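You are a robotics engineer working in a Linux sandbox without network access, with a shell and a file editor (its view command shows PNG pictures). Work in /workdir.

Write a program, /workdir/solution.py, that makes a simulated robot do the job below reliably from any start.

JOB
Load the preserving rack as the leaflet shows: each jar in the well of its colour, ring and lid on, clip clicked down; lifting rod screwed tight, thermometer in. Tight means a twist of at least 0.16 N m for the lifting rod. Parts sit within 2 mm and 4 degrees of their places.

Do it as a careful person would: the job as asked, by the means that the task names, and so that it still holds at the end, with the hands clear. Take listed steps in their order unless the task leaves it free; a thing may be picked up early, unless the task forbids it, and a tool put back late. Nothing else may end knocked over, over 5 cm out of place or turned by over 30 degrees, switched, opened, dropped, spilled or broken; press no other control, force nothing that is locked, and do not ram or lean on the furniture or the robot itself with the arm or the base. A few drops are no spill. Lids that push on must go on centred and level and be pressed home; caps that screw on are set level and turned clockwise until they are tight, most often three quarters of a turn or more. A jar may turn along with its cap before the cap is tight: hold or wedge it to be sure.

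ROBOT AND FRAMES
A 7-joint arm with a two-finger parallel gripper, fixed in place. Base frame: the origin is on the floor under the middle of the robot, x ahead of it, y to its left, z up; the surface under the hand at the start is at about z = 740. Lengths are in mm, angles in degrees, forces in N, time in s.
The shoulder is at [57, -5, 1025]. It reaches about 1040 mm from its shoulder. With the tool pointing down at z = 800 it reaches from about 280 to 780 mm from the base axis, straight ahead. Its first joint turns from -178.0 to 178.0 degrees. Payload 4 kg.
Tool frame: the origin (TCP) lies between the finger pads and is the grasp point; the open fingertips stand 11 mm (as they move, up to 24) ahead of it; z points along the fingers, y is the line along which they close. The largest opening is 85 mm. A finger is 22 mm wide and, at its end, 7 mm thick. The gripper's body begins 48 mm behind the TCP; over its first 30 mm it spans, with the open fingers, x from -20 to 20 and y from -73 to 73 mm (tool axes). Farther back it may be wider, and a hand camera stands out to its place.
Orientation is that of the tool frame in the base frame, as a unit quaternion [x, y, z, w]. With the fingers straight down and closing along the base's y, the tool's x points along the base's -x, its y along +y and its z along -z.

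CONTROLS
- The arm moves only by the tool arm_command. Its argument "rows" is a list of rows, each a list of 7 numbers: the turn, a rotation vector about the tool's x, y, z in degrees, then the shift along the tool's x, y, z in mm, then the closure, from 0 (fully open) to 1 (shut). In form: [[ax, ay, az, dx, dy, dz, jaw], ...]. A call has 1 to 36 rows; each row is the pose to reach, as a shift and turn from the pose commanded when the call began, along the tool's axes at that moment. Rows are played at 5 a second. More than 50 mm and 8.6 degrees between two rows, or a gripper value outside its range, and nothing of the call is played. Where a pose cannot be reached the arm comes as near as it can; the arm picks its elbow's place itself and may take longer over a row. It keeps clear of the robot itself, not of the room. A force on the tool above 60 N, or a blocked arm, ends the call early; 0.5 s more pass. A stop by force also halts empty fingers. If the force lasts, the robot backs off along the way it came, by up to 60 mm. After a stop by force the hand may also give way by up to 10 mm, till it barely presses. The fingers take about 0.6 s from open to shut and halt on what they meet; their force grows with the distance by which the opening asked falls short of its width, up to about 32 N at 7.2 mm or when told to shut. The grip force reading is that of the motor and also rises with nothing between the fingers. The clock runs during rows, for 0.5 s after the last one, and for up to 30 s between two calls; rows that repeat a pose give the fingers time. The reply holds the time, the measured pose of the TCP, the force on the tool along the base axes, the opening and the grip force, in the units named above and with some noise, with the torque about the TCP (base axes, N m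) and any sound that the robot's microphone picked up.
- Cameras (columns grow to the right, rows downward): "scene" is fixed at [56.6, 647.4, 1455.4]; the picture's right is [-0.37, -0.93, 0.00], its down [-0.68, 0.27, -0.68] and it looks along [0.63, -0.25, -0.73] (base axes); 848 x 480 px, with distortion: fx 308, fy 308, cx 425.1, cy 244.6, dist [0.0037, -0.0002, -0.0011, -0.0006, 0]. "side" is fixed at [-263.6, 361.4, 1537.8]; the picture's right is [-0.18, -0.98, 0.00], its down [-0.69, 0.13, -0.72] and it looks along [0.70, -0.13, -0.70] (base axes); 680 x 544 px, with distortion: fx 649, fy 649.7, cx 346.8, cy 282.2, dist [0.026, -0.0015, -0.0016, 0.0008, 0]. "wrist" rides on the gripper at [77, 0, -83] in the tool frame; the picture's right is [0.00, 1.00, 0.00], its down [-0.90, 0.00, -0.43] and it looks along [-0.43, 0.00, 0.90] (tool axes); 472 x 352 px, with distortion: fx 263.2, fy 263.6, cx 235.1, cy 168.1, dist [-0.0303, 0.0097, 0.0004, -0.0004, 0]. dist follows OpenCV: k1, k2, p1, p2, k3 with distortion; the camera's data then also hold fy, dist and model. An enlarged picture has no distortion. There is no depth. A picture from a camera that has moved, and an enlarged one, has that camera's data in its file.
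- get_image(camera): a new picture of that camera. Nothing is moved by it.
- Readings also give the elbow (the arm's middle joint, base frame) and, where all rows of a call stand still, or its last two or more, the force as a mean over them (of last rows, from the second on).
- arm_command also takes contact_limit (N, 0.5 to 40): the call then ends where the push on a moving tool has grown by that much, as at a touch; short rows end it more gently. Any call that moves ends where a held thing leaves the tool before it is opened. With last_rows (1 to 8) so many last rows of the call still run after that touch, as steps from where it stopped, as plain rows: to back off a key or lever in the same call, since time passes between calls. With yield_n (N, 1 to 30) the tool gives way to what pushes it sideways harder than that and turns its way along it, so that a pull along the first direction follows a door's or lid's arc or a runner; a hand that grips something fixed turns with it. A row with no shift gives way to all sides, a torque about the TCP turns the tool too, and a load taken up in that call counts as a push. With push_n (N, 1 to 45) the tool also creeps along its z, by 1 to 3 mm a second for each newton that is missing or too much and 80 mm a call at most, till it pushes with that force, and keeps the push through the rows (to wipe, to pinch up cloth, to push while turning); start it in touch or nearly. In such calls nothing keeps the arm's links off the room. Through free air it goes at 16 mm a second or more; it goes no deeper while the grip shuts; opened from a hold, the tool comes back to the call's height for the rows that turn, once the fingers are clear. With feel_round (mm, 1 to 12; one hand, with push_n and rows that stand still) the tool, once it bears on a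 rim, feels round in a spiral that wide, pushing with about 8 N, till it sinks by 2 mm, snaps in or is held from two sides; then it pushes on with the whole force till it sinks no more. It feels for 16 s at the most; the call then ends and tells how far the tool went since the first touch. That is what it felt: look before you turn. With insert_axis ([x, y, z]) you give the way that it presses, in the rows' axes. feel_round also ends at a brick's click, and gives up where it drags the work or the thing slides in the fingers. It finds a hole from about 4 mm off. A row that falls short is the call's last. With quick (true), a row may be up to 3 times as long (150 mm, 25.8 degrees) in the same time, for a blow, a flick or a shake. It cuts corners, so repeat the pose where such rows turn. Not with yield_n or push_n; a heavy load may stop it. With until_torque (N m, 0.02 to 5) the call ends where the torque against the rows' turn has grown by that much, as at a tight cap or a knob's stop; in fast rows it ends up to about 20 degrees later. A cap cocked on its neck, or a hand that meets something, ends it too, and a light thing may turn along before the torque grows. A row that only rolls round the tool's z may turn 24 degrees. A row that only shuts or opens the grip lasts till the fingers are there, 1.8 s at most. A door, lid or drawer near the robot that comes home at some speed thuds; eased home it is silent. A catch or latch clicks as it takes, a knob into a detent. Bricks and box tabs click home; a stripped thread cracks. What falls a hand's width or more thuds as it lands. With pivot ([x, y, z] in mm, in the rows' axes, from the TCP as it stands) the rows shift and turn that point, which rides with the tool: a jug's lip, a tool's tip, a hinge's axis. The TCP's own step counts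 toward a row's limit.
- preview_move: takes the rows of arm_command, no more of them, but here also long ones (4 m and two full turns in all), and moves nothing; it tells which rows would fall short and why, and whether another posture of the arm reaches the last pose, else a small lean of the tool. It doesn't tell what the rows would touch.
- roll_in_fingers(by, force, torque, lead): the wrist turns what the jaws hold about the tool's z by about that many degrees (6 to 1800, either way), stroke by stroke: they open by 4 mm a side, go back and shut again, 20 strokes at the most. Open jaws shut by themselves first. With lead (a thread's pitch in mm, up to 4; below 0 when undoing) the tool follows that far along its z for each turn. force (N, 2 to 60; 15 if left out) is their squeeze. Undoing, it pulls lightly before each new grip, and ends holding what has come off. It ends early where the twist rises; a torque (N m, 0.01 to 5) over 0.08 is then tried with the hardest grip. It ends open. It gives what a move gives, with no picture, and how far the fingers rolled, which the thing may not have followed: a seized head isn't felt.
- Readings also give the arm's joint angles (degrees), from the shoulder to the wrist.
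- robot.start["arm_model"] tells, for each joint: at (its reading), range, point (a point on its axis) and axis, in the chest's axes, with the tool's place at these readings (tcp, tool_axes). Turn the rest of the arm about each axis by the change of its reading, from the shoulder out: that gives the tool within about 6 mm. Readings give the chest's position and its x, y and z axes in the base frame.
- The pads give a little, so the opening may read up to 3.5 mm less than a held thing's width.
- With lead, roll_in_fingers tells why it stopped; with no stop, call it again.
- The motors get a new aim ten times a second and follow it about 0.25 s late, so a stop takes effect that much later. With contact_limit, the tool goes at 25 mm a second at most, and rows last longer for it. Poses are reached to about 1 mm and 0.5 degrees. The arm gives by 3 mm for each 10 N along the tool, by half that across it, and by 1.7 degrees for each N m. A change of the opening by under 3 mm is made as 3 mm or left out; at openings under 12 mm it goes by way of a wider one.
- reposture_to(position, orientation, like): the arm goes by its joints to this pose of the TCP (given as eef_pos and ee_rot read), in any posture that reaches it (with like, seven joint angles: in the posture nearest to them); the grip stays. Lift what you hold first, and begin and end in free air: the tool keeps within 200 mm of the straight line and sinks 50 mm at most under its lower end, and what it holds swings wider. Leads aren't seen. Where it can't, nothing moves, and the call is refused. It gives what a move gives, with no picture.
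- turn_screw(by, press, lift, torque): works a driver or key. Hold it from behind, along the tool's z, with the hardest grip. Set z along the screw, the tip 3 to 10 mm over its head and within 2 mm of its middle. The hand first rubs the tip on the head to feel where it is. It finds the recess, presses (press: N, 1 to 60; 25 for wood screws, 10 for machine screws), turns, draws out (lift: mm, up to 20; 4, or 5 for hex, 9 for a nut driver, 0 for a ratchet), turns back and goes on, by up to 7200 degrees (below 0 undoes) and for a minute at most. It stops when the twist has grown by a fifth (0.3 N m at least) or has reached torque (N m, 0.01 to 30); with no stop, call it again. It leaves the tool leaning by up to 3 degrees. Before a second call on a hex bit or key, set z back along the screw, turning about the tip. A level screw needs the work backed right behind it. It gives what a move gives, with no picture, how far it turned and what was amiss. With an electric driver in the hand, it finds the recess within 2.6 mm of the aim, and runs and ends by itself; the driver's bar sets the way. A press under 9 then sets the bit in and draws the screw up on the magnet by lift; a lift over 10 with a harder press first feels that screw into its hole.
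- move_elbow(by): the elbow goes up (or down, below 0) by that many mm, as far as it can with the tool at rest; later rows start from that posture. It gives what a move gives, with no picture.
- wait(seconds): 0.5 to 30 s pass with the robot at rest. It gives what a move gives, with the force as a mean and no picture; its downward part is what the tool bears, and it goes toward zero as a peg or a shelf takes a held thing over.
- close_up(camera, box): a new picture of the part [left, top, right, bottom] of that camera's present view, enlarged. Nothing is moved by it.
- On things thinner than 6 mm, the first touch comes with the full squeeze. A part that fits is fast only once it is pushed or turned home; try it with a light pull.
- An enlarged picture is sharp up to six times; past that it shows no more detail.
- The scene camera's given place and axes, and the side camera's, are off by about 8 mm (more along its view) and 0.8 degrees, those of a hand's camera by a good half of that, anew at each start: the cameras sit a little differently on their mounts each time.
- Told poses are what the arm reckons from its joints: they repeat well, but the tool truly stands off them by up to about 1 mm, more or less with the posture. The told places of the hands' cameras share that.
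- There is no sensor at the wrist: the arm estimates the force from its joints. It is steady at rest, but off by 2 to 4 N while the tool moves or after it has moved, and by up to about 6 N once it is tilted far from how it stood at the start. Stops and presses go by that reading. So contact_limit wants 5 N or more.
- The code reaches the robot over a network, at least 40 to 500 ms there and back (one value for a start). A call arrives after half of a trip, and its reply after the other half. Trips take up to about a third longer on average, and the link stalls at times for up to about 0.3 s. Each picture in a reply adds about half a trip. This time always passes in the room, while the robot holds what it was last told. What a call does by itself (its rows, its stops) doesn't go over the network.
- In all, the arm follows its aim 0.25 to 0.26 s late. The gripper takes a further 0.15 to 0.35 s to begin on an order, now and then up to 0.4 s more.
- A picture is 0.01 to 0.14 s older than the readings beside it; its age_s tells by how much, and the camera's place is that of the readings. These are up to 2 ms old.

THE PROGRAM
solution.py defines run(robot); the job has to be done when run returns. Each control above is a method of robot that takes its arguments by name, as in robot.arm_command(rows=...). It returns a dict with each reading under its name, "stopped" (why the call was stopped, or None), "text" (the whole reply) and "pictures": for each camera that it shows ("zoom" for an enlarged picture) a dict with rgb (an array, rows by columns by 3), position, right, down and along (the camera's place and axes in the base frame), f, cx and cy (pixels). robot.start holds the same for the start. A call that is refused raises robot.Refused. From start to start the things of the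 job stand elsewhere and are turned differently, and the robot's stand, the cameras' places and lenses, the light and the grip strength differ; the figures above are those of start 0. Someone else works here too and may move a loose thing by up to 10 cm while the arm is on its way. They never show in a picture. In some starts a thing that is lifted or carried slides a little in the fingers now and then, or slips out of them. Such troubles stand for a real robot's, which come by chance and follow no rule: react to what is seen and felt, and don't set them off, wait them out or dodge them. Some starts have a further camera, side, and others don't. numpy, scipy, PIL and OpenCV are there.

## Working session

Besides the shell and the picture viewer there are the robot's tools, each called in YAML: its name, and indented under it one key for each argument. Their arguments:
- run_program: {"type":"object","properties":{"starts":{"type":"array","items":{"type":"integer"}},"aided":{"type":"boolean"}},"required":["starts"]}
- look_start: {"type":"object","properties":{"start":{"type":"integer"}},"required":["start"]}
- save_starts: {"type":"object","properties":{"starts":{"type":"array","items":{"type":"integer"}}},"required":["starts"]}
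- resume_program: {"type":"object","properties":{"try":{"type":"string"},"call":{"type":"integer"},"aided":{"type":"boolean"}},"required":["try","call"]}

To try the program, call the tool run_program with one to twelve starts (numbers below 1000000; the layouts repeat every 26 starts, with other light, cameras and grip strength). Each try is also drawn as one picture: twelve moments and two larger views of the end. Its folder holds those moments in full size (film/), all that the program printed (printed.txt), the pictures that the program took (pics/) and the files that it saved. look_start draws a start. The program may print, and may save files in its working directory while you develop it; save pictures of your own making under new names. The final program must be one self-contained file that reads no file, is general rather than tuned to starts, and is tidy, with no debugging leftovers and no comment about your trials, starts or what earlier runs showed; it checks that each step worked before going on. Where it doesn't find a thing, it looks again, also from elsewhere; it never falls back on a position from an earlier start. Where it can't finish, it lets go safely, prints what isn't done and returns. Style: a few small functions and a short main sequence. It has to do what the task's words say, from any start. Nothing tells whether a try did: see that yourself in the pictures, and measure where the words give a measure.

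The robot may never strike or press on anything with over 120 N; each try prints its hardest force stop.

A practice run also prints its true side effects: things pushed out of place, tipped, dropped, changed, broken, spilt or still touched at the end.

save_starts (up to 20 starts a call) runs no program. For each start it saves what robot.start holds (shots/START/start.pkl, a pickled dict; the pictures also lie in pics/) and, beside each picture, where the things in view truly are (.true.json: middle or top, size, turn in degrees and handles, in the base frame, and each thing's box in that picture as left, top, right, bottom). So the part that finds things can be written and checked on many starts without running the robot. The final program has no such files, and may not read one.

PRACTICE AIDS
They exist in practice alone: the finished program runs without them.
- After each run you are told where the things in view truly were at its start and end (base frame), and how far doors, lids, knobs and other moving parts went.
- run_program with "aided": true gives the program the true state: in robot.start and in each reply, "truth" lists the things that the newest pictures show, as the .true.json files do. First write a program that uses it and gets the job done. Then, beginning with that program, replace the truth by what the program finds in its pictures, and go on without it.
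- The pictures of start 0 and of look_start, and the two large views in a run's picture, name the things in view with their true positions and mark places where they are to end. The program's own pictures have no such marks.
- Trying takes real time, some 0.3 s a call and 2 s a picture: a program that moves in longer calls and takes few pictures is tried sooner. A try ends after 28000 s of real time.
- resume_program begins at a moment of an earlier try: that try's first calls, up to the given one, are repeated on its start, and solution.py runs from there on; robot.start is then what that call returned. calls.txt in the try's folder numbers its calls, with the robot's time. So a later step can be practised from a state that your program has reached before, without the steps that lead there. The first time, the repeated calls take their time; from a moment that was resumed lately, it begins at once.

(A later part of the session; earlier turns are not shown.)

```bash
cd /workdir && cat src/f_hand.py src/g_job.py
```

```text
# ---------------------------------------------------------------- choosing grasps and places

TILTS = 0, 10, 20, 35, 45, 52, 58
STEEP = -0.45                           # the fingers always point down by more than this


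@dataclass
class Grasp:
    pose: np.ndarray                    # the hand, in the thing's frame
    opening: float
    width: float                        # what the fingers read when they hold it
    cost: float = 0.0
    shallow: bool = False               # the fingertips feel their way down to what the thing lies on


def pinch(place, facing, tilt, width):
    """The hand with the low end of its pads, shut to `width`, at a place."""
    x = -11 * np.clip(tilt / 40, -1, 1)
    lift = (11 - abs(x)) * abs(np.sin(np.radians(tilt)))
    return tool(place + Z * lift, facing, tilt) @ shift([-x, 0, -fingertip(width)])


def is_upright(thing, within=25):
    return between(thing.pose[:3, 2], Z) < within


def grasp_of(thing, hand, opening, width, cost=0.0, shallow=False):
    return Grasp(inverse(thing.pose) @ hand, opening, width, cost, shallow)


def jar_grasps(jar):
    return [grasp_of(jar, tool(carry(jar.pose, Z * 52), facing, tilt), opening, 53.5, tilt / 8 + cost)
            for facing in ROUND for tilt in (0, 8, 16, 26) for opening, cost in ((74, 0), (63, 1))
            if is_upright(jar, 6)]


def lid_grasps(lid):
    return [grasp_of(lid, pinch(lid.place + Z * 2.5, facing, tilt, 54), opening, 53.5, tilt / 12 + cost)
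            for facing in ROUND for tilt in (0, 10, 20, 30, 42) for opening, cost in ((70, 0), (62, 1))
            if is_upright(lid, 4)]


def tab_grasps(ring, depth=7, cost=0):
    """The fingers reach down past both sides of the tab."""
    return [Grasp(shift([39 + out, 0, -depth]) @ turn([lean, tilt, 0]) @ pinch(O, 180, 0, 12), 19, 11,
                  cost + out + (abs(lean) + abs(tilt)) / 2, depth < 0)
            for out in (0, 2) for lean in (0, -3, 3) for tilt in (0, -3, 3)]


def tab_tip_grasps(ring):
    """The very fingertips pinch the tab where it lies flat on something."""
    return tab_grasps(ring, -1.8, 4)


def push_grasps(ring, way):
    """The open fingers stand behind the ring, outside of its rails."""
    behind = flat(ring.place, bearing(way)) @ shift([-33, 0, -4])
    return [grasp_of(ring, behind @ turn([lean, tilt, 0]) @ pinch(O, 180, 0, 39), 39, 39,
                     (abs(lean) + abs(tilt)) / 4) for lean in (0, -3, 3, -6, 6) for tilt in (0, -6, 6)]


def rake_grasps(thing, way):
    """The shut fingertips stand just over the table behind a part of the thing."""
    grasps, foot = [], flat(thing.place * [1, 1, 0] + Z * (TABLE + 6), bearing(way))
    for behind, aside, side, tilt in itertools.product(
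            range(5, 50, 8), (0, -9, 9), (0, -12, 12), TILTS):
        hand = pinch(carry(foot, [-behind, aside, 0]), radial(thing.place)[1] + side, tilt, 0)
        if hand_gap(hand, 0, thing.points) > 2:
            grasps.append(grasp_of(thing, hand, 0, 0, behind / 15 + abs(aside) / 6 + tilt / 30))
    return grasps


def turning_clip_grasps(clip):
    """Across the legs of a clip on its side, and aslant, so that the same hand can stand it on its feet."""
    place, way = carry(clip.pose, Z * 2) - Z * 6.3, bearing(-clip.pose[:3, 2])
    return [grasp_of(clip, pinch(place, way, tilt, 61), opening, 60, cost + abs(tilt - 45) / 15)
            for tilt in (45, 40, 50) for opening, cost in ((76, 0), (68, 1)) if abs(clip.pose[2, 1]) > 0.95]


def hump_grasps(clip):
    along = bearing(clip.pose[:3, 0])
    return [grasp_of(clip, pinch(carry(clip.pose, Z * 11), along + back, tilt, 16), 32, 16, abs(tilt) / 8)
            for back in (0, 180) for tilt in (0, 10, 20, 30) if is_upright(clip, 8)]


def head_grasps(thing):
    """Over the head toward the foot, so that the same hand can hold a stick or a jar upright."""
    height, width, depth = {ROD: (0, 31, 8), THERMOMETER: (0, 42, 12)}.get(thing.kind, (40, 53, 12))
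    place, way = carry(thing.pose, Z * height), bearing(-thing.pose[:3, 2])
    return [grasp_of(thing, tool(place, way, tilt) @ shift(Z * (depth - fingertip(width))), width + 16, width,
                     abs(tilt - 45) / 10) for tilt in (45, 38, 52)]


def face_grasps(stick):
    """Between the two faces of the head, short of the shaft. The rod's knob tapers, so it holds less well."""
    along, (width, cost) = stick.pose[:3, 2], (25.5, 7) if stick.kind is ROD else (12, 2.5)
    askew, short = about(stick.place, swing(along * [1, 1, 0], along)), shift(-Z * (6 + fingertip(width)))
    return [grasp_of(stick, askew @ tool(stick.place, bearing(along) + side, tilt) @ short, width + 14, width,
                     cost + tilt / 25) for side in (90, -90) for tilt in TILTS]


def any_grasps(thing):
    """All ways to pinch the thing, however it lies."""
    grasps, body = face_grasps(thing) if thing.kind in STICKS else [], thing.points
    twins = np.arange(0, 180, 7.5) if thing.kind.twins is ROUND else thing.kind.twins
    for p, twin, side in itertools.product(thing.kind.pinches, twins, (1, -1)):
        frame = thing.pose @ turn(Z * twin)
        place, across = carry(frame, p.place), side * frame[:3, :3] @ p.across
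        slope = abs(between(across, Z) - 90)
        for tilt in TILTS if slope < 50 else ():
            hand = about(place, swing(across * [1, 1, 0], across)) @ pinch(
                place - Z * p.depth, bearing(across) + 90, tilt, p.width)
            if hand_gap(hand, p.width + 3, body) > 0:
                cost = p.cost + (slope + tilt) / 20 + max(0, 3.5 - hand_gap(hand, p.width + p.room, body))
                grasps.append(grasp_of(thing, hand, p.width + p.room, p.width, cost, p.depth < 0))
    return grasps


def backed(hand):
    return hand @ shift(-Z * 72 / max(-hand[2, 2], 0.75))


def raised(hand, height=70):
    return shift(Z * height) @ hand


def awkwardness(hand, opening, obstacles):
    """The cost of having the hand at a thing, and of the ways there and back; infinite if it won't do."""
    if hand[2, 2] > STEEP or wrist_angles(hand) is None:
        return np.inf
    poses = hand, backed(hand), raised(hand)
    cost = sum(map(strain, poses)) / 2
    if cost == np.inf or hand_bottom(hand, opening) < TABLE - 0.5:
        return np.inf
    near = obstacles[apart(obstacles, at(hand)) < 330]
    gap = min(hand_gap(pose, opening, near) for pose in (*poses, hand @ shift(-Z * 25)))
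    return cost + max(0, 10 - gap) / 3 if gap > 1.5 else np.inf


def ranked_grasps(bench, thing, grasps):
    """The grasps that will do, with their costs, the best first; none is tried more than twice."""
    obstacles, costs = bench.obstacles(thing), []
    for grasp in grasps:
        hand = thing.pose @ grasp.pose
        repeats = sum(np.allclose(hand, pose, rtol=0, atol=[0.1, 0.1, 0.1, 8]) for pose in bench.tried)
        costs.append(grasp.cost + (0, 2, np.inf)[min(repeats, 2)]
                     + awkwardness(hand, grasp.opening, obstacles))
    return [(c, g) for c, g in sorted(zip(costs, grasps), key=lambda pair: pair[0]) if c < np.inf]


def ranked_targets(bench, thing, grasp, targets, roll):
    """The targets, and their twins, at which the grasp can deliver the thing; the best first."""
    obstacles, found = bench.obstacles(thing), []
    for i, target in enumerate(targets):
        for pose in (target @ turn(Z * a) for a in thing.kind.twins):
            cost = awkwardness(pose @ grasp.pose, grasp.opening, obstacles)
            if cost < np.inf:
                found.append((cost + i / 10 + abs(wrist_angles(pose @ grasp.pose)[3] - roll) / 150, pose))
        if found and min(cost for cost, _ in found) < 1.5 + i / 8:
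            break
    return sorted(found, key=lambda pair: pair[0])


def best_grasp(bench, thing, grasps, targets):
    """The least awkward grasp that serves for both taking and placing, with its cost."""
    best, ups = (np.inf, None), [(t @ turn(Z * a))[2, :3] for t in targets[:1] for a in thing.kind.twins]
    grasps = [g for g in grasps if any(up @ g.pose[:3, 2] < STEEP for up in ups)]
    for cost, grasp in ranked_grasps(bench, thing, grasps)[:25]:
        if cost < best[0] - 0.7:
            placed = ranked_targets(bench, thing, grasp, targets, wrist_angles(thing.pose @ grasp.pose)[3])
            if placed and cost + placed[0][0] < best[0]:
                best = cost + placed[0][0], grasp
    return best


def free_spots(bench, thing):
    """Roomy places within easy reach, the best first."""
    nearest = cKDTree(bench.obstacles(thing)[:, :2])
    spots = [polar(r, a, TABLE) for r in range(380, 690, 25) for a in np.arange(-80, 110, 1500 / r)]
    room = [min(nearest.query(s[:2])[0], depth_in(bench.table, s) + 10, 110) for s in spots]
    worth = [r - apart(s, thing.place) / 25 - abs(radial(s)[0] - 540) / 10 for r, s in zip(room, spots)]
    chosen = []
    for i in np.argsort(worth)[::-1]:
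        if room[i] > 45 and len(chosen) < 12 and all(apart(spots[i], s) > 55 for s in chosen):
            chosen.append(spots[i])
    return chosen


def free_poses(bench, thing, rest, next_grasps):
    """Poses on free table in which one of the next grasps will be easy."""
    obstacles = bench.obstacles(thing)
    nearest, found = cKDTree(obstacles[:, :2]), []
    for i, spot in enumerate(free_spots(bench, thing)):
        for angle in range(0, 360, 30 if len(thing.kind.headings(rest)) > 1 else 360):
            there = Thing(thing.kind, flat(spot, radial(spot)[1] + angle) @ rest)
            if (nearest.query(there.points[:, :2])[0].min() > 18
                    and min(depth_in(bench.table, p) for p in there.points[::7]) > 25):
                grasps = next_grasps(there)
                cost = min((awkwardness(there.pose @ g.pose, g.opening, obstacles)
                            for g in grasps if g.cost < grasps[0].cost + 0.6), default=0)
                found.append((cost + i / 5, there.pose))
    return [pose for cost, pose in sorted(found, key=lambda pair: pair[0])[:14] if cost < 8]


# ---------------------------------------------------------------- taking and setting down

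def holds(arm, grasp):
    return grasp.width - 4.5 < arm.width < grasp.width + 3.5


def look_again(bench, thing, slack=LEVEL):
    """Updates a thing's pose from a new picture; tells how far it was off."""
    view = bench.picture(thing.points)
    for lenient, needed in ((False, thing.kind.sure / 2), (bool(thing.views), 0.8 * thing.kind.sure)):
        seen = fit(thing.kind, thing.pose, [view], 5, slack, lenient=lenient)
        if seen.match > needed:
            break
    else:
        bench.forget(thing, thing.place)
        raise Trouble(f"the {thing.kind.name} is not where it should be")
    if thing.views and apart(seen.place, thing.place) < 5:
        seen = fit(thing.kind, seen.pose, [view] * 4 + thing.views, 2, lenient=lenient)
    else:
        thing.views = []
    off = np.linalg.norm(seen.points - thing.points, axis=1).max()
    thing.pose = seen.pose
    return off


def approach(bench, thing, grasp):
    """Goes over the thing, looks at it once more and lowers the open fingers; tells the hand's aim."""
    arm = bench.arm
    bench.tried.append(thing.pose @ grasp.pose)
    for _ in range(3):
        arm.opening = grasp.opening
        hand = thing.pose @ grasp.pose
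        arm.travel(backed(hand), bench.obstacles(), then=[hand, raised(hand)])
        if look_again(bench, thing) < 6:
            break
    hand = thing.pose @ grasp.pose
    if awkwardness(hand, grasp.opening, bench.obstacles(thing)) == np.inf:
        raise Misfit(f"no room for the hand at the {thing.kind.name}")
    arm.line(hand @ shift(-Z * 34))
    touched = arm.line(hand @ shift(-Z * 8), contact_limit=8)
    if touched or arm.line(hand @ shift(Z * 4 * grasp.shallow), contact_limit=6):
        if np.linalg.norm(at(arm.pose) - at(hand)) > 3.5:
            raise Trouble(f"the hand met something at the {thing.kind.name}")
    return hand


def take(bench, thing, grasp):
    arm, hand = bench.arm, approach(bench, thing, grasp)
    if grasp.width > 30:                # if they shut on nothing, the fingertips would press the table
        arm.grip(grasp.width - 7)
    if arm.width > grasp.width - 4.5:
        arm.grip(grasp.width - 1.5 if grasp.shallow else 0)
    if not holds(arm, grasp):
        arm.grip(grasp.opening)
        raise Trouble(f"the fingers missed the {thing.kind.name}")
    sideways = Y * at(inverse(arm.pose) @ hand)[1]
    arm.load = Thing(thing.kind, inverse(arm.pose @ shift(sideways)) @ thing.pose)
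    bench.held = thing, grasp
    if arm.line(raised(arm.pose), 10):
        raise Trouble(f"the {thing.kind.name} did not come up")


def regauge(bench, reach, slack, **how):
    """Measures how the thing sits in the fingers now; tells whether it was seen there."""
    arm = bench.arm
    expected = Thing(arm.load.kind, arm.pose @ arm.load.pose)
    view = bench.picture(expected.points, 2 * reach)
    seen = fit(expected.kind, expected.pose, [view], reach, slack, arm.pose @ shift(Z * 15), **how)
    if seen.match > 0.45:
        arm.load.pose = inverse(arm.pose) @ seen.pose
    return seen.match > 0.45


def bring(bench, targets, height=45):
    """Carries the thing over one of the targets and tells which."""
    arm, (thing, grasp) = bench.arm, bench.held
    for _, target in ranked_targets(bench, thing, grasp, targets, arm.reading["joint angles"][6])[:6]:
        hand = target @ inverse(arm.load.pose)
        path = arm.plan(raised(hand, height), bench.obstacles(thing), then=[hand])
        if path:
            if arm.follow(path) or not arm.is_holding:
                raise Trouble(f"the {thing.kind.name} did not arrive")
            return target
    raise Trouble(f"no way to bring the {thing.kind.name} to its place")


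def lower(bench, target, entry=3.0):
    """Lowers the thing till it bears on something; tells how much too high it is then."""
    arm = bench.arm
    hand = target @ inverse(arm.load.pose)
    arm.line(raised(hand, entry + 12), 10)
    if not arm.line(raised(hand, entry + 2), contact_limit=7):
        arm.line(raised(hand, -6), contact_limit=6)
    return arm.pose[2, 3] - hand[2, 3]


def feel_in(bench, target, depth):
    """Lowers the thing `depth` into its hole; where it bears on the rim, tries a little to each side."""
    arm, (thing, grasp) = bench.arm, bench.held
    across = bearing(arm.pose[:3, 1])
    for distance, angle in [(0, 0), *itertools.product((2.2, 4.4), (90, -90, 0, 180))]:
        high = lower(bench, shift(distance * heading(across + angle)) @ target, depth)
        if high < depth / 2:
            if -4.5 < high < 8 and holds(arm, grasp):
                return
            break
        arm.nudge(Z * 6)
    arm.nudge(Z * depth, step=10)
    raise Trouble(f"the {thing.kind.name} does not go in")


def let_go(bench, pose=None):
    """Opens the fingers and draws the hand back."""
    arm, (thing, grasp) = bench.arm, bench.held
    thing.pose, thing.views = arm.pose @ arm.load.pose if pose is None else pose, []
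    arm.load = bench.held = None
    arm.grip(grasp.opening)
    arm.line(backed(arm.pose), 15)


def settled(bench, target):
    """The target, moved level to where the held thing is."""
    return shift((at(bench.arm.pose @ bench.arm.load.pose) - at(target)) * [1, 1, 0]) @ target


def set_down(bench, targets):
    """Sets the thing down by touch, as it may have slid in the fingers."""
    target = bring(bench, targets)
    lower(bench, target, 20)
    if not bench.arm.is_holding:
        raise Trouble(f"the {bench.held[0].kind.name} slipped out")
    let_go(bench, settled(bench, target))


def is_covered(bench, thing):
    """Whether a stick lies on or over the thing."""
    for stick in bench.loose(ROD) + bench.loose(THERMOMETER):
        if stick is not thing:
            distance, nearest = cKDTree(thing.points[:, :2]).query(stick.points[:, :2])
            under = thing.points[nearest[distance < 5], 2].max(initial=0)
            if (stick.points[distance < 5, 2] > under).any():
                return True
    return False


def handiest(bench, things, grasps_of, targets_of):
    """The thing that is easiest to move, with its grasp and its targets; or None."""
    best = np.inf, None
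    for thing in sorted(things, key=lambda t: radial(t.place)[0]):
        if best[0] > 3 and not is_covered(bench, thing):
            targets = targets_of(thing)
            cost, grasp = best_grasp(bench, thing, grasps_of(thing), targets)
            if cost < best[0]:
                best = cost, (thing, grasp, targets)
    return best[1]


def move_one(bench, things, grasps_of, rest, next_grasps):
    """Sets one of the things on free table, ready for its next grasp; tells whether it could."""
    choice = handiest(bench, things, grasps_of, lambda t: free_poses(bench, t, rest, next_grasps))
    if choice:
        take(bench, *choice[:2])
        set_down(bench, choice[2])
        bench.tried = []
    return bool(choice)


# ---------------------------------------------------------------- getting hold of the parts

def stages(kind):
    """How a thing gets handier, the best first: by which grasps, into which rest, for which grasps next."""
    if kind is CLIP:
        ways = ((turning_clip_grasps, 0, hump_grasps), (any_grasps, 1, turning_clip_grasps),
                (any_grasps, 2, hump_grasps))
    elif kind is LID:
        ways = [(any_grasps, 0, lid_grasps)]
    elif kind is RING:
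        ways = [(any_grasps, 0, tab_tip_grasps)]
    elif kind in STICKS:
        ways = [(any_grasps, 0, head_grasps)]
    else:
        ways = (any_grasps, 0, jar_grasps), (any_grasps, 1, head_grasps)
    return [(grasps, kind.rests[rest], next_grasps) for grasps, rest, next_grasps in ways]


def lay_aside(bench, things):
    return any(move_one(bench, things, *stage) for stage in stages(things[0].kind))


def rake_in(bench, thing):
    """Draws a low thing over free table toward the robot and into the open; tells whether it could."""
    others = cKDTree(bench.obstacles(thing))
    ways = 80 * heading(radial(thing.place)[1] + np.array([180, 150, 210, 120, 240]))
    for way in sorted(ways, key=lambda way: -min(others.query(thing.points + way)[0].min(), 80)):
        swept = np.vstack([thing.points + way * share for share in (0.25, 0.5, 0.75, 1)])
        if others.query(swept)[0].min() > 5 and bench.on_table(thing.place + 1.5 * way):
            choice = handiest(bench, [thing], lambda t: rake_grasps(t, way), lambda t: [shift(way) @ t.pose])
            if choice:
                hand = approach(bench, thing, choice[1])
                bench.arm.line(shift(way) @ hand, 8)
                bench.arm.line(backed(bench.arm.pose))
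                survey(bench)
                return True
    return False


def make_room(bench, things):
    """Moves away what lies nearest to things that can't be taken, or else rakes one of them in."""
    movable = *STICKS, LID, CLIP, *JARS.values()
    others = [t for kind in movable for t in bench.loose(kind) if t not in things]
    gaps = {t: min(cKDTree(t.points).query(thing.points)[0].min() for thing in things) for t in others}
    if not (any(gaps[t] < 90 and lay_aside(bench, [t]) for t in sorted(others, key=gaps.get))
            or any(t.kind in (CLIP, LID, *STICKS) and rake_in(bench, t) for t in things)):
        raise Trouble(f"no {things[0].kind.name} can be taken")


def way_out(bench, ring):
    """For a ring that lies in line on a pair of rails, the push that brings its tab out past their ends."""
    for board in bench.of(BOARD):
        local = inverse(board.pose) @ ring.pose
        (x, y, z), side = at(local), np.sign(local[0, 0])
        if abs(x) < RAIL_END - 35 and abs(abs(y) - 42.5) < 4 and abs(z - 15) < 3 and abs(local[0, 0]) > 0.98:
            return board.pose[:3, 0] * 1.025 * ((RAIL_END - 22) * side - x)
    return None


def slide_ring(bench, rings):
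    """Pushes the foremost ring along its rails, or else lays one aside; tells whether it could."""
    arm, in_line = bench.arm, [ring for ring in rings if way_out(bench, ring) is not None]
    foremost = sorted(in_line, key=lambda ring: np.linalg.norm(way_out(bench, ring)))[:1]
    choice = handiest(bench, foremost, lambda ring: push_grasps(ring, way_out(bench, ring)),
                      lambda ring: [shift(way_out(bench, ring)) @ ring.pose])
    if not choice:
        return lay_aside(bench, rings)
    ring, board = choice[0], bench.of(BOARD)[0]
    hand, way = approach(bench, ring, choice[1]), way_out(bench, ring)
    if way is None:
        raise Trouble("the ring has left its rails")
    arm.line(shift(way + 4 * unit(way)) @ hand, 8)
    arm.nudge(-3 * unit(way))
    arm.line(backed(arm.pose))
    ring.pose = shift(way) @ ring.pose
    views = bench.look(board.place, 130, 300)
    for thing in (board, *in_line) if views else ():
        thing.pose, thing.views = fit(thing.kind, thing.pose, views).pose, views
    return True


def fetch(bench, kind, grasps_of, target, prepare=lay_aside):
    """Takes a thing in a grasp that can deliver it, first of all one that lies astray on the rack."""
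    for _ in range(6):
        likely = [thing for thing in bench.loose(kind) if thing.match > 0.5]
        things = bench.on_rack(likely) or likely or bench.loose(kind)
        if not things:
            raise Trouble(f"no {kind.name} was found")
        choice = handiest(bench, things, grasps_of, lambda thing: [target])
        if choice:
            take(bench, *choice[:2])
            return choice[0]
        if not prepare(bench, things):
            make_room(bench, things)
    raise Trouble(f"no {kind.name} can be taken")


def deliver(bench, target, height=45):
    """Carries the thing over its place on the rack and tells the pose to lower it to."""
    target = bring(bench, [target], height)
    if not holds(bench.arm, bench.held[1]):
        raise Trouble(f"the {bench.held[0].kind.name} has slid in the fingers")
    check_rack(bench)
    return target


# ---------------------------------------------------------------- the steps of the job

def confirm(bench, thing, target, slack):
    """Looks whether a thing that was let go sits right."""
    look_again(bench, thing, slack)
    tilt, high = between(thing.pose[:3, 2], Z), thing.place[2] - target[2, 3]
    if apart(thing.place, at(target)) > 3.5 or tilt > 5 or abs(high) > 4.5:
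        raise Trouble(f"the {thing.kind.name} does not sit right")
    return thing


def in_well(bench, colour, height, angle=0.0):
    return bench.rack @ flat(WELL_CIRCLE * heading(WELLS[colour]) + Z * (7 + height), angle)


def seat_jar(bench, colour):
    jar = fetch(bench, JARS[colour], jar_grasps, in_well(bench, colour, 0))
    target = deliver(bench, in_well(bench, colour, 0))
    feel_in(bench, target, 16)
    let_go(bench, target)
    return jar


def seat_ring(bench, colour):
    def grasps_of(ring):
        lies_flat = is_upright(ring, 6) and way_out(bench, ring) is None
        return tab_grasps(ring) + (tab_tip_grasps(ring) if lies_flat else [])

    arm, target = bench.arm, in_well(bench, colour, 56, 0 if colour in ("purple", "yellow") else 180)
    ring = fetch(bench, RING, grasps_of, target, slide_ring)
    deliver(bench, target)
    if not regauge(bench, 5, (4, 0.4, 3, 0.7, 5, 0.7)):
        raise Trouble("the ring is not in the fingers")
    for height in (22, 11, 0.8):
        arm.line(raised(target @ inverse(arm.load.pose), height), 5)
    let_go(bench)
    return confirm(bench, ring, target, (3, 3, 2, 3, 3, 5))


def feel_top(bench, lid):
    """Touches the middle of a lid with the shut fingertips; they meet it too early unless it is on."""
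    grasps = [grasp_of(lid, pinch(lid.place + Z * 12, facing, 0, 0), 0, 0, shallow=True) for facing in ROUND]
    for _, grasp in ranked_grasps(bench, lid, grasps)[:1]:
        approach(bench, lid, grasp)
        bench.arm.line(backed(bench.arm.pose))


def seat_lid(bench, colour):
    lid = fetch(bench, LID, lid_grasps, in_well(bench, colour, 58))
    target = deliver(bench, in_well(bench, colour, 58))
    high = lower(bench, target, 10)
    if high > 11 or not bench.arm.is_holding:
        raise Trouble("the lid does not go on")
    bench.arm.nudge(-Z * 4)
    bench.arm.nudge(Z * 3)
    let_go(bench, settled(bench, target))
    confirm(bench, lid, target, (3, 3, 0, 0, 0, 0))
    if abs(high) > 2.5:
        feel_top(bench, lid)
    return lid


def press_down(arm, place, snaps):
    """Presses straight down in steps till one more snap is heard, or the force grows too high."""
    free = arm.reading["force"][2]
    for _ in range(12):
        if arm.snaps == snaps and arm.reading["force"][2] - free < 34:
            arm.nudge((place - at(arm.pose)) * [0.7, 0.7, 0] - Z * 3.5)
    arm.nudge(Z * max(arm.reading["force"][2] - 3, 0) * 0.55)


def seat_clip(bench, colour):
    clip = fetch(bench, CLIP, hump_grasps, in_well(bench, colour, 63, 90))
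    target = deliver(bench, in_well(bench, colour, 63, 90), 55)
    arm, snaps = bench.arm, bench.arm.snaps
    if lower(bench, target, 26) > 12:
        raise Trouble("the clip does not go over the lid")
    press_down(arm, at(target @ inverse(arm.load.pose)), snaps)
    if arm.snaps == snaps:
        raise Trouble("the clip did not click")
    let_go(bench, target)
    return clip


def gauge_tip(bench, near):
    """Finds where the tip of the upright stick is, by touching bare table and looking at it there."""
    arm, stick = bench.arm, bench.held[0]
    spots = sorted(free_spots(bench, stick)[:6], key=lambda spot: apart(spot, near))
    high = lower(bench, bring(bench, [shift(spot - Z * stick.bounds[0, 2]) for spot in spots], 25))
    arm.load.pose = arm.load.pose @ shift(-Z * high)
    arm.nudge(Z * 12)
    tip = rod_tip if stick.kind is ROD else thermometer_tip
    if not regauge(bench, 9, (0, 0.3, 0, 0.5, 5, 0.5), outline=tip, lenient=True):
        raise Trouble(f"the {stick.kind.name} is not upright in the fingers")


def insert_stick(bench, kind):
    """Takes a stick by its head, turns it upright and stands it in its hole."""
    arm, target, depth = bench.arm, bench.in_hole(kind), HOLES[kind][1]
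    stick = fetch(bench, kind, head_grasps, target)
    gauge_tip(bench, at(target))
    target = deliver(bench, target, depth + 20)
    feel_in(bench, target, depth)
    arm.nudge(-Z * 3)
    arm.grip(bench.held[1].opening)
    arm.grip(0)
    if not holds(arm, bench.held[1]):
        raise Trouble(f"the {kind.name} did not stay upright")
    let_go(bench, target)
    return stick


def screw_tight(bench, rod):
    arm, hand = bench.arm, tool(rod.place + Z * 6, radial(rod.place)[1])
    arm.opening = 50
    arm.travel(backed(hand), bench.obstacles())
    arm.line(raised(hand, 25))
    arm.line(hand, contact_limit=8)
    for _ in range(6):
        reply = arm.call("roll_in_fingers", by=720, force=15, torque=0.25, lead=1.5)
        tight = "rose to the torque" in reply["text"]
        if tight or arm.width < 20:
            break
    if arm.width < 20:
        bench.forget(rod, rod.place)
    arm.grip(50)
    arm.line(backed(arm.pose))
    if not tight:
        raise Trouble("the rod did not come tight")


def seat_rod(bench):
    standing = [rod for rod in bench.loose(ROD) if is_upright(rod)]
    rod = standing[0] if standing else insert_stick(bench, ROD)
    screw_tight(bench, rod)
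    return rod


def seat_thermometer(bench):
    return insert_stick(bench, THERMOMETER)


def steps():
    """The steps in the leaflet's order."""
    closing, others = (seat_ring, seat_lid, seat_clip), ("green", "purple", "yellow")
    return ([(seat_jar, colour) for colour in WELLS] + [(step, "orange") for step in closing]
            + [(step, colour) for step in closing for colour in others] + [(seat_rod,), (seat_thermometer,)])


# ---------------------------------------------------------------- the main sequence

def empty_hand(bench):
    """Draws the hand up and puts back what it still holds."""
    arm = bench.arm
    arm.nudge(Z * np.clip(TABLE + 170 - arm.pose[2, 3], 0, 70), step=10)
    if bench.held and arm.is_holding:
        set_down(bench, [bench.held[0].pose])
    elif bench.held:
        bench.forget(bench.held[0], at(arm.pose))
        arm.load = bench.held = None


def withdraw(bench):
    """Leaves the hand empty and clear; a thing that can't be put back is lowered where it is."""
    arm = bench.arm
    with contextlib.suppress(Trouble, arm.robot.Refused):
        empty_hand(bench)
    if bench.held:
        arm.nudge(Z * (TABLE - arm.pose[2, 3]), contact_limit=6)
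        let_go(bench)
    arm.straighten(bench.obstacles())


def recover(bench):
    """After any trouble, and at first: frees the hand and looks over the table."""
    if not bench.surveyed:
        empty_hand(bench)
        survey(bench)


def undone(bench):
    return [step for step in steps() if all(thing.seated != step for thing in bench.things)]


def advance(bench):
    """Does the first step that is not done, with new tries after any trouble; tells whether it could."""
    bench.tried = []
    for tries in range(10):
        try:
            recover(bench)
            seat, *details = undone(bench)[0]
            seat(bench, *details).seated = (seat, *details)
            return True
        except (Trouble, bench.arm.robot.Refused) as trouble:
            print(f"Trouble: {trouble}")
            bench.surveyed &= isinstance(trouble, Misfit) and tries % 3 < 2
    return False
```

```bash
cd /workdir && cat src/a_base.py src/b_arm.py src/c_parts.py
```

```text
"""Loads the preserving rack: jars, rings, lids, clips, lifting rod and thermometer.

Lengths are in mm and angles in degrees. A pose is a 4 x 4 matrix in the base frame.
"""
import contextlib
import itertools
from dataclasses import dataclass, field

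import cv2
import numpy as np
from scipy.spatial import cKDTree
from scipy.spatial.transform import Rotation

TABLE = 740.0
X, Y, Z = np.eye(3)
O = np.zeros(3)


class Trouble(Exception):
    """A step did not work."""


class Misfit(Trouble):
    """A planned move won't do after all; nothing has been touched."""


# ---------------------------------------------------------------- geometry

def unit(v):
    return v / np.maximum(np.linalg.norm(v, axis=-1, keepdims=True), 1e-9)


def heading(angle):
    a = np.radians(angle)
    return np.stack([np.cos(a), np.sin(a), 0 * a], -1)


def bearing(v):
    return np.degrees(np.arctan2(v[1], v[0]))


def wrap(angle, period=360):
    return (angle + period / 2) % period - period / 2


def between(u, v):
    return np.degrees(np.arccos(np.clip(unit(u) @ unit(v), -1, 1)))


def apart(p, q):
    """Distance as seen from above."""
    return np.linalg.norm((p - q)[..., :2], axis=-1)


def shift(v):
    pose = np.eye(4)
    pose[:3, 3] = v
    return pose


def turn(vector):
    pose = np.eye(4)
    pose[:3, :3] = Rotation.from_rotvec(np.array(vector, float), degrees=True).as_matrix()
    return pose


def turn_of(pose):
    return Rotation.from_matrix(pose[:3, :3]).as_rotvec(degrees=True)


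def swing(u, v):
    """The least turn that takes direction u to direction v."""
    return turn(unit(np.cross(u, v)) * between(u, v))


def at(pose):
    return pose[:3, 3]


def carry(pose, points):
    return np.asarray(points, float) @ pose[:3, :3].T + at(pose)


def flat(place, angle=0.0):
    return shift(place) @ turn(Z * angle)


def about(point, rotation):
    return shift(point) @ rotation @ shift(-point)


inverse = np.linalg.inv


# ---------------------------------------------------------------- the arm

SHOULDER = np.array([60.0, 0.0, 1025.0])
UPPER_ARM, FOREARM, HAND = 420.8, 314.4, 309.5
WIDE = 85.0
DOWN = turn(X * 180)


def tool(place, facing, tilt=0.0):
    """The hand pointing down, its camera toward `facing`, its fingers tilted that way."""
    return flat(place, facing) @ turn(-Y * tilt) @ DOWN


def radial(place):
    """Distance and bearing of a place from the shoulder."""
    return apart(place, SHOULDER), bearing(place - SHOULDER)


def polar(distance, angle, height):
    return SHOULDER * [1, 1, 0] + distance * heading(angle) + Z * height


def wrist_angles(pose):
    """Joints 4 to 7 with the elbow up, or None where the pose is out of reach."""
    wrist = at(pose) - HAND * pose[:3, 2] - SHOULDER
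    cosine = (wrist @ wrist - UPPER_ARM ** 2 - FOREARM ** 2) / (2 * UPPER_ARM * FOREARM)
    if not -0.79 < cosine < 0.975:
        return None
    elbow = np.arccos(cosine)
    pitch = (np.arctan2(np.hypot(*wrist[:2]), wrist[2]) + elbow
             - np.arctan2(FOREARM * np.sin(elbow), UPPER_ARM + FOREARM * cosine))
    forearm = turn(Z * bearing(wrist)) @ turn(Y * np.degrees(pitch))
    m = forearm[:3, :3].T @ pose[:3, :3] @ np.diag([-1, -1, 1])
    q5, q6 = -bearing(m[:, 2]), between(m[:, 2], Z)
    q7 = -bearing(m[2] * [-1, 1, 1])
    if abs(q5) > 115:
        q5, q6, q7 = wrap(q5 + 180), -q6, wrap(q7 + 180)
    return (np.degrees(elbow), q5, q6, q7) if abs(q6) < 110 else None


def strain(pose):
    """How awkward a pose is for the arm: 0 is easy, infinite is out of reach."""
    angles = wrist_angles(pose)
    if angles is None:
        return np.inf
    q4, q5, q6, q7 = angles
    excess = [(28 - q4) / 12, (q4 - 130) / 15, (abs(q5) - 75) / 30, min(25 - q6, 40) / 15,
              (q6 - 95) / 15, (abs(q7) - 125) / 25]
    return np.maximum(excess, 0).sum() + abs(q7) / 400


def fingertip(opening):
    """How far the fingertips stand ahead of the TCP."""
    return np.sqrt(57 ** 2 - max(opening / 2 - 6.3, 0) ** 2) - 32.8


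def hand_boxes(opening):
    """Low and high corners of boxes round the half of the hand with y > 0, pads first."""
    t, h = fingertip(opening), opening / 2
    return np.array([
        [(-11, h, t - 6), (11, h + 7.5, t)], [(-11, h, t - 24), (11, h + 14, t - 6)],
        [(-14, h, t - 38), (14, h + 22, t - 24)], [(-20, h, t - 62), (20, h + 34, t - 38)],
        [(-20, 0, -105), (20, max(h + 34, 66), min(t - 62, -48))], [(-38, 0, -145), (38, 42, -82)],
        [(-46, 0, -360), (46, 46, -145)], [(-56, 0, -124), (-30, 18, -85)],
        [(38, 0, -130), (98, 16, -84)], [(30, 0, -169), (77, 46, -142)]], float)


def corners(boxes):
    picks = np.array(list(itertools.product((0, 1), repeat=3)))
    return boxes[:, picks, [0, 1, 2]]


def box_gap(points, boxes):
    gaps = np.maximum(boxes[:, 0] - points[:, None], points[:, None] - boxes[:, 1]).max(2)
    return gaps.min(initial=100.0)


def hand_gap(pose, opening, obstacles):
    """Room between the hand and the nearest of the obstacle points."""
    local = carry(inverse(pose), obstacles)
    local[:, 1] = abs(local[:, 1])
    near = (abs(local[:, 0]) < 130) & (local[:, 1] < 110) & (local[:, 2] < 60)
    return box_gap(local[near], hand_boxes(opening))


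def hand_bottom(pose, opening):
    points = corners(hand_boxes(opening)).reshape(-1, 3)
    return carry(pose, np.vstack([points, points * [1, -1, 1]]))[:, 2].min()


def to_polar(pose, roll_hint):
    """Distance, bearing, height, the fingers' lean and their roll, as seen from the shoulder."""
    distance, angle = radial(at(pose))
    local = turn(-Z * angle) @ pose
    lean = swing(-Z, local[:3, 2])
    roll = bearing((inverse(lean) @ local)[:3, 0])
    return np.array([distance, angle, pose[2, 3], *turn_of(lean)[:2],
                     roll_hint + wrap(roll - roll_hint)])


def from_polar(c):
    return flat(polar(*c[:3]), c[1]) @ turn([c[3], c[4], 0]) @ turn(Z * c[5]) @ DOWN


def sampled(waypoints, pace):
    """Poses along polar waypoints, at most `pace` times a row's limits apart."""
    poses = []
    for a, b in zip(waypoints, waypoints[1:]):
        d = abs(b - a)
        length = np.linalg.norm([d[0], np.radians(d[1]) * max(a[0], b[0]), d[2]])
        angle = np.hypot(np.hypot(d[3], d[4]), max(d[1], abs(b[1] - a[1] + b[5] - a[5])))
        count = int(np.ceil(max(length / 45, angle / 7.2) / pace - 0.01))
        poses += [from_polar(a + (b - a) * (i + 1) / count) for i in range(count)]
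    return poses or [from_polar(waypoints[-1])]


def routes(a, b, pace):
    """Ways between two polar poses, from the most direct to the highest."""
    for level in TABLE + np.array([0, 130, 170, 220, 270, 330]):
        raised = [np.r_[c[:2], max(c[2], level), c[3:]] for c in (a, b)]
        drawn_in = [np.r_[min(c[0], 540), c[1:3], 0, 0, c[5]] for c in raised]
        for via in (raised, [raised[0], *drawn_in, raised[1]], drawn_in):
            yield sampled([a, *via, b], pace)


class Arm:
    """Moves the hand and keeps the latest readings."""

    def __init__(self, robot):
        self.robot = robot
        self.reading = robot.start
        self.opening = min(robot.start["width"], WIDE)
        self.load = None
        self.snaps = 0

    @property
    def pose(self):
        rotation = Rotation.from_quat(self.reading["ee_rot"]).as_rotvec(degrees=True)
        return shift(self.reading["eef_pos"]) @ turn(rotation)

    @property
    def width(self):
        return self.reading["width"]

    @property
    def is_holding(self):
        return self.width > self.opening + 0.7

    def call(self, control, **arguments):
        self.reading = {**self.reading, **getattr(self.robot, control)(**arguments)}
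        self.snaps += "snap" in self.reading["text"]
        return self.reading

    def rows(self, start, poses):
        rows, last = [], np.zeros(3)
        for step in (inverse(start) @ pose for pose in poses):
            short = turn_of(step)
            last = min(short, short - 360 * unit(short), key=lambda v: np.linalg.norm(v - last))
            rows.append([*last.tolist(), *at(step).tolist(), 1 - self.opening / WIDE])
        return rows

    def follow(self, poses, **limits):
        """Plays the poses; tells whether something stopped the arm."""
        start = self.pose
        for i in range(0, len(poses), 36):
            if self.call("arm_command", rows=self.rows(start, poses[i:i + 36]), **limits)["stopped"]:
                return True
            start = poses[i:i + 36][-1]
        return False

    def line(self, goal, step=20.0, **limits):
        start = self.pose
        change = inverse(start) @ goal
        count = int(max(np.linalg.norm(at(change)) / step, np.linalg.norm(turn_of(change)) / 6)) + 1
        return self.follow([start @ shift(at(change) * s) @ turn(turn_of(change) * s)
                            for s in np.arange(1, count + 1) / count], **limits)

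    def nudge(self, way, **limits):
        return self.line(shift(way) @ self.pose, **limits)

    def grip(self, opening):
        self.opening = float(np.clip(opening, 0, WIDE))
        self.follow([self.pose] * 4)

    def can_follow(self, poses):
        picks = np.unique(np.linspace(0, len(poses) - 1, 36).round().astype(int))
        rows = self.rows(self.pose, [poses[i] for i in picks])
        try:
            return "would fall short" not in self.robot.preview_move(rows=rows)["text"]
        except self.robot.Refused:
            return False

    def room(self, pose, obstacles):
        """Room round the hand and its load at a pose."""
        opening = max(self.opening, self.width)
        gap = min(hand_gap(pose, opening, obstacles), hand_bottom(pose, opening) - TABLE)
        if self.load:
            held, box = pose @ self.load.pose, self.load.bounds[None]
            gap = min(gap, box_gap(carry(inverse(held), obstacles), box),
                      carry(held, corners(box)[0])[:, 2].min() - TABLE)
        return gap

    def plan(self, goal, obstacles, then=()):
        """A free path to the goal from which the poses in `then` can be reached, or None.

        Near a tight end the path may be tight as well; if it can, it gains room with the distance.
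        """
        if wrist_angles(goal) is None:
            return None
        ends = np.array([at(self.pose), at(goal)])
        rooms = np.array([self.room(end, obstacles) for end in (self.pose, goal)])
        least = np.minimum(rooms - 2, 0.6 * rooms)

        def is_free(path, gain):
            return all(map(wrist_angles, path[3:])) and all(
                self.room(p, obstacles) > min(22, *(least + gain * apart(ends, at(p)))) for p in path)

        start, roll = to_polar(self.pose, self.reading["joint angles"][6]), wrist_angles(goal)[3]
        rolls = [r for r in (roll, roll - 360, roll + 360) if abs(r) < 200]
        for gain, roll in itertools.product((0.12, 0), rolls):
            paths = routes(start, to_polar(goal, roll), 0.7 if self.load else 1)
            for path in itertools.islice((path for path in paths if is_free(path, gain)), 4):
                if self.can_follow([*path, *then]):
                    return path
        return None

    def straighten(self, obstacles):
        """Goes high over the table and brings the arm into its plain, elbow-up posture there."""
        angle = np.clip(radial(at(self.pose))[1], -80, 80)
        goal = tool(polar(450, angle, TABLE + 290), angle)
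        q4, _, q6, _ = wrist_angles(goal)
        with contextlib.suppress(self.robot.Refused):
            self.follow(self.plan(goal, obstacles) or [])
            self.call("reposture_to", position=at(goal).tolist(),
                      orientation=Rotation.from_matrix(goal[:3, :3]).as_quat().tolist(),
                      like=[float(q) for q in (angle, 180 - q4 - q6, 0, q4, 0, q6, 0)])

    def travel(self, goal, obstacles, then=()):
        path = self.plan(goal, obstacles, then)
        if path is None:
            raise Misfit("no free way for the arm")
        if self.follow(path):
            raise Trouble("the arm was stopped on its way")


# ---------------------------------------------------------------- shapes of the things
# An edge is a row of 12 numbers: point, tangent, a direction to the outside, and the tint
# (weights of log red, green and blue) in which the inside stands out from the outside.
# Edges of one tint form a group, and a thing counts as seen only if each of its groups is.

LIGHT = np.array([0.5, 0.4, 0.1])
WARM = np.array([0.7, 0.0, -0.7])
PALE = np.array([0.9, 0.2, -0.5])
BLACK = -0.35 * LIGHT
SHADE = np.array([0.1, -0.2, -0.9])
RED = np.array([0.7, -0.7, 0.0])
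COLOURS = {"purple": np.array([0.6, -0.78, 0.18]), "green": np.array([0.25, 0.55, -0.8]),
           "orange": np.array([0.65, 0.11, -0.76]), "yellow": np.array([0.46, 0.35, -0.81])}
BLUE = np.array([-0.18, 0.0, 0.18])
WELLS = {"purple": 45, "green": 135, "orange": 225, "yellow": 315}
WELL_CIRCLE, TUBE = 66.5, np.array([88.0, 0.0, 52.0])
RAIL_END = 95.0
CLIP_HALF = [(11, 19), (16, 9), (27, 9), (28.7, 6.5), (28.7, -10.5), (27.3, -14.2), (30.7, -18.8)]
CLIP_LINE = np.array([(-x, 0, z) for x, z in CLIP_HALF[::-1]] + [(x, 0, z) for x, z in CLIP_HALF])


def edges(points, tangents, outward, tint):
    return np.hstack(np.broadcast_arrays(points, tangents, outward, tint)).astype(float)


def circle(centre, radius, tint, count=32, side=1):
    out = heading(np.arange(count) * 360 / count)
    return edges(centre + radius * out, np.cross(Z, out), side * out, tint)


def band(centre, inner, outer, tint, count=32):
    return np.vstack([circle(centre, outer, tint, count), circle(centre, inner, tint, count, -1)])


def segment(a, b, outward, tint, count):
    a, b = np.array(a, float), np.array(b, float)
    return edges(a + np.outer((np.arange(count) + 0.5) / count, b - a), unit(b - a), outward, tint)


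def rectangle(length, width, z, tint, count=10):
    ends = [np.array([x * length / 2, y * width / 2, z]) for x, y in ((1, 1), (-1, 1), (-1, -1), (1, -1))]
    return np.vstack([segment(a, b, unit(np.cross(b - a, Z)), tint, count)
                      for a, b in zip(ends, ends[1:] + ends[:1])])


def flanks(eye, radius, low, high, tint, count):
    """The two sides of a cylinder round z as seen from the eye."""
    spread = np.degrees(np.arccos(min(1.0, radius / np.hypot(*eye[:2]))))
    sides = heading(bearing(eye) + np.array([spread, -spread]))
    return np.vstack([segment(radius * s + Z * low, radius * s + Z * high, s, tint, count) for s in sides])


def rim(eye, radius, z, facing, tint, count=32):
    """The part of a cylinder's end that lies on its outline; `facing` is 1 at the top, else -1."""
    e = circle(Z * z, radius, tint, count)
    sight = eye - e[:, :3]
    keep = ((sight * e[:, 6:9]).sum(1) > 0) != (sight[:, 2] * facing > 0)
    e[:, 6:9] += facing * Z
    return e[keep]


def jar_outline(eye, tint):
    """The coloured part; from the side also the glass mouth, which tells one end from the other."""
    parts = [rim(eye, 24.5, 47, 1, tint), rim(eye, 24.4, 3.5, -1, tint)]
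    if np.hypot(*eye[:2]) > 0.15 * abs(eye[2]) + 24:
        parts.append(flanks(eye, 24.5, 3.5, 47, tint, 5))
    if np.hypot(*eye[:2]) > 1.7 * abs(eye[2] - 32):
        parts.append(rim(eye, 22, 64, 1, 1.5 * WARM, 16))
    return np.vstack(parts)


def ring_outline(eye):
    ring = band(Z, 22.5, 26.6, RED)
    tab = [segment((28, y, 1), (36, y, 1), Y * y, 1.1 * RED, 4) for y in (-6, 6)]
    return np.vstack([ring[ring[:, 0] < 25.8], *tab, segment((36.5, -6, 1), (36.5, 6, 1), X, 1.1 * RED, 4)])


def lid_outline(eye):
    return np.vstack([circle(Z * 12, 26.6, LIGHT), circle(Z * 12, 23.4, 1.01 * LIGHT, side=-1)])


def clip_outline(eye):
    """From its side a clip shows its bright cut edge, from above the outline of its strip."""
    parts = []
    for a, b in zip(CLIP_LINE, CLIP_LINE[1:]):
        normal, count = unit(np.cross(b - a, Y)), int(np.linalg.norm(b - a) / 5) + 1
        for s in (1, -1):
            if abs(eye[1]) > abs(eye[2]):
                offset = Y * 8 * np.sign(eye[1]) + 0.6 * s * normal
                parts.append(segment(a + offset, b + offset, s * normal, LIGHT, count))
            elif normal @ unit(eye - a) * np.sign(eye[2]) > 0.3 and min(a[2], b[2]) > -11:
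                parts.append(segment(a + Y * 8 * s, b + Y * 8 * s, Y * s, PALE, 2 * count))
    for s in (1, -1):
        if abs(eye[1]) < abs(eye[2]):
            x, z = (30.7, -18.8) if eye[0] * s > 40 or eye[2] < 0 else (28.3, 8)
            parts.append(segment((x * s, -7, z), (x * s, 7, z), X * s, PALE, 8))
    return np.vstack(parts)


def rod_outline(eye):
    """From above, a standing rod shows only its knob."""
    if eye[2] > 2 * np.hypot(*eye[:2]):
        return circle(Z * 3, 15.4, BLACK)
    return np.vstack([flanks(eye, 3.7, -118, -18, PALE, 20), flanks(eye, 15.4, -7, 8, BLACK, 4),
                      rim(eye, 12.5, 13, 1, BLACK), rim(eye, 3, -125, -1, PALE, 8)])


def thermometer_outline(eye):
    return np.vstack([flanks(eye, 2.75, -98, -22, PALE, 18), flanks(eye, 19.3, -3, 4, WARM, 4),
                      rim(eye, 19.3, 6.5, 1, WARM), rim(eye, 1, -107.5, -1, PALE, 8)])


def rod_tip(eye):
    """Held upright over the table, the rod shows its dark shaft and its brass thread."""
    return np.vstack([flanks(eye, 3.7, -110, -65, SHADE, 12), rim(eye, 3.7, -112, -1, -WARM, 16),
                      flanks(eye, 3.7, -123, -113, WARM, 4), rim(eye, 3.5, -125, -1, WARM, 16)])


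def thermometer_tip(eye):
    return np.vstack([flanks(eye, 2.75, -100, -48, SHADE, 14), rim(eye, 1.2, -108.5, -1, 1.1 * SHADE, 12)])


def rack_outline(eye):
    wells = [band(WELL_CIRCLE * heading(WELLS[c]) + Z * 18, 25.5, 31, COLOURS[c], 12) for c in WELLS]
    return np.vstack([*wells, circle(Z * 7, 105, PALE, 24)])


def rack_marks(eye):
    """The rack's dark holes, which show its place more sharply than its wells do."""
    outer = [97.1 * heading(a) for a in range(0, 360, 10)]
    inner = [25 * heading(a) for a in range(0, 360, 45)]
    return np.vstack([circle(p + Z * 7, 2, -LIGHT, 6) for p in outer + inner])


def leaflet_outline(eye):
    sides = [segment((0, 211 * s, 4.5), (20, 211 * s, 39.5), Y * s, (1 + s / 100) * PALE, 6) for s in (1, -1)]
    return np.vstack([segment((0, -211, 4.5), (0, 211, 4.5), -X, PALE, 30), *sides])


def grid(corner, *sides, pitch=5.0):
    """Points over the line, face or block that the sides span."""
    spans = [np.outer(np.linspace(0, 1, int(np.linalg.norm(s) / pitch) + 2), s) for s in sides]
    return np.array([corner + sum(p) for p in itertools.product(*spans)])


def drum(centre, radius, low, high):
    """Points over the side and the ends of a cylinder."""
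    rings = [(radius, z) for z in np.linspace(low, high, int((high - low) / 6) + 2)]
    rings += [(r, z) for r in np.arange(radius - 8, 0, -8) for z in (low, high)]
    return np.vstack([circle(centre + Z * z, r, Z, int(r * 1.3) + 4)[:, :3] for r, z in rings])


@dataclass
class Pinch:
    """Where the fingers can close on a thing, in its own frame."""
    place: np.ndarray
    across: np.ndarray
    width: float
    depth: float                        # how far below the place the fingertips go
    room: float                         # how much wider the fingers open
    cost: float = 0.0


@dataclass(eq=False)
class Kind:
    """What a kind of thing looks like, how it may lie on the table and where it can be held."""
    name: str
    outline: callable
    body: np.ndarray
    rests: tuple = (np.eye(4),)
    turns: range = range(1)             # the headings that a search tries
    pitch: float = 1.0                  # the search's grid
    probe: tuple = (1.5, 2.0)           # how far inside and outside of an edge it compares
    colours: tuple = ("grey",)
    twins: range = range(1)             # turns about its z that leave it the same
    sure: float = 0.68                  # the match from which it counts as found at first sight
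    pinches: list = ()

    def headings(self, rest):
        return range(1) if self.twins is ROUND and rest[2, 2] > 0.9 else self.turns


def stick_pinches(head, shaft):
    """Best near the head, where the weight is; at need over the corners of the head."""
    return ([Pinch(O, X, head, 6, 12, 1), Pinch(O, X, head, 3.5, 9, 3)]
            + [Pinch(O, unit(X + Z * skew), head + 1, 5, 13, 6) for skew in (0.3, -0.3)]
            + [Pinch(-Z * down, X, shaft, depth, 2 * depth, cost)
               for down, depth, cost in ((30, 6, 0), (48, 6, 1.5), (70, 6, 3), (27, 4, 3), (92, 4, 6))])


def clip_pinches():
    """Across the legs, between a corner and the far foot, across the strip, and along one leg."""
    foot = CLIP_LINE[0]
    return ([Pinch(Z * 2, X, 60, 6.3, room, cost) for room, cost in ((16, 0), (8, 1))]
            + [Pinch((c + foot) / 2, unit(c - foot), np.linalg.norm(c - foot) + 1, 6.3, 13, 3)
               for c in (np.array([28.2, 0, 8]), np.array([11, 0, 19]))]
            + [Pinch(place, Y, 16, 6, 10, 2) for place in (Z * 15, X * 28 - Z * 9)]
            + [Pinch(X * 30 - Z * 4.6, unit(Z - X * 0.05), 28, 6.3, 14, 3)])


ROUND = range(0, 360, 15)
STICK = dict(turns=range(0, 360, 3), pitch=1.5, probe=(2.7, 3), twins=ROUND)
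PLANK = dict(turns=range(0, 180, 4), pitch=3.0, probe=(5, 6), colours=("orange", "yellow"))
JARS = {c: Kind(f"{c} jar", lambda eye, c=c: jar_outline(eye, 0.85 * COLOURS[c] + 0.15 * WARM),
                np.vstack([drum(O, 25, 0, 50), drum(O, 27, 50, 56), drum(O, 22.5, 56, 64)]),
                rests=(np.eye(4), shift(Z * 25.2) @ turn(Y * 88)), turns=range(0, 360, 10), pitch=2.5,
                probe=(11, 7), colours=(c,), twins=ROUND, sure=0.5,
                pinches=[Pinch(Z * z, X, 53, 10, room, cost)
                         for z, room, cost in ((46, 20, 0), (30, 20, 0.5), (46, 10, 1), (30, 10, 1.5))])
        for c in WELLS}
RING = Kind("ring", ring_outline,
            np.vstack([circle(Z, 26.6, Z)[:, :3], grid(X * 27 - Y * 6, X * 9.5, Y * 12)]),
            rests=(np.eye(4), shift(Z * 15)), turns=range(0, 360, 10), pitch=1.25,
            colours=("orange", "purple"),
            pinches=[Pinch(X * 39, Y, 11, -1.8, 8)]
            + [Pinch(24.5 * way, way, 5, -1.8, 9, 2) for way in heading(np.arange(60, 301, 30))])
LID = Kind("lid", lid_outline, drum(O, 27, 0, 12), twins=ROUND,
           pinches=[Pinch(Z * 6, X, 53.5, 3.5, room, cost) for room, cost in ((16.5, 0), (8.5, 1))])
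CLIP = Kind("clip", clip_outline,
            np.vstack([grid(a - Y * 8, b - a, Y * 16, pitch=6) for a, b in zip(CLIP_LINE, CLIP_LINE[1:])]),
            rests=(shift(Z * 19), shift(Z * 8) @ turn(X * 90), shift(Z * 19.5) @ turn(X * 180)),
            turns=range(0, 360, 4), probe=(0.6, 2.2), twins=range(0, 360, 180), pinches=clip_pinches())
ROD = Kind("lifting rod", rod_outline, np.vstack([drum(O, 4, -125, -14), drum(O, 15.5, -14, 13)]),
           rests=(shift(Z * 15.8) @ turn(Y * 84.5),), pinches=stick_pinches(31, 8), **STICK)
THERMOMETER = Kind("thermometer", thermometer_outline,
                   np.vstack([drum(O, 3, -107.5, -6), drum(O, 21, -6, 6)]),
                   rests=(shift(Z * 20.6) @ turn(Y * 80),), pinches=stick_pinches(42, 6), **STICK)
STICKS = ROD, THERMOMETER
HOLES = {ROD: (Z * 26, 6), THERMOMETER: (TUBE, 45)}          # a stick's hole in the rack: mouth and depth
RACK = Kind("rack", rack_outline,
            np.vstack([drum(O, 105, 6, 7), drum(O, 10.5, 7, 26), drum(TUBE * [1, 1, 0], 7, 7, 52)]
                      + [circle(WELL_CIRCLE * heading(a) + Z * 23, 30, Z)[:, :3] for a in WELLS.values()]),
            turns=range(0, 360, 4), pitch=2.0, probe=(2.5, 4), colours=("grey", *COLOURS))
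BOARD = Kind("ring board", lambda eye: rectangle(192, 152, 3, WARM),
             np.vstack([grid(np.array([-96, -76, 6]), X * 192, Y * 152, pitch=7)]
                       + [grid(np.array([-RAIL_END, y - 2.75, 15]), X * 2 * RAIL_END, Y * 5.5, pitch=6)
                          for y in (-55, -30, 30, 55)]), **PLANK)
STAND = Kind("stand", lambda eye: rectangle(140, 80, 3, WARM),
             np.vstack([grid(np.array([-70, -40, 6]), X * 140, Y * 80), drum(X * 30, 16, 6, 40),
                        drum(-X * 30, 16, 6, 40)]), **PLANK)
LEAFLET = Kind("leaflet", leaflet_outline,
               np.vstack([grid(-Y * 212, Y * 424, np.array([152, 0, 274]), pitch=9),
                          grid(-Y * 212 + Z * 3, Y * 424, X * 165, pitch=12)]),
               turns=range(-90, 120, 2), pitch=4.0, probe=(5, 8))


@dataclass(eq=False)
class Thing:
    kind: Kind
    pose: np.ndarray
    match: float = 1.0                  # the share of its edges that the pictures bear out
    views: list = field(default_factory=list)
    seated: tuple = ()                  # the step by which it came onto the rack

    @property
    def place(self):
        return at(self.pose)

    @property
    def points(self):
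        return carry(self.pose, self.kind.body)

    @property
    def bounds(self):
        return np.array([self.kind.body.min(0), self.kind.body.max(0)])
```

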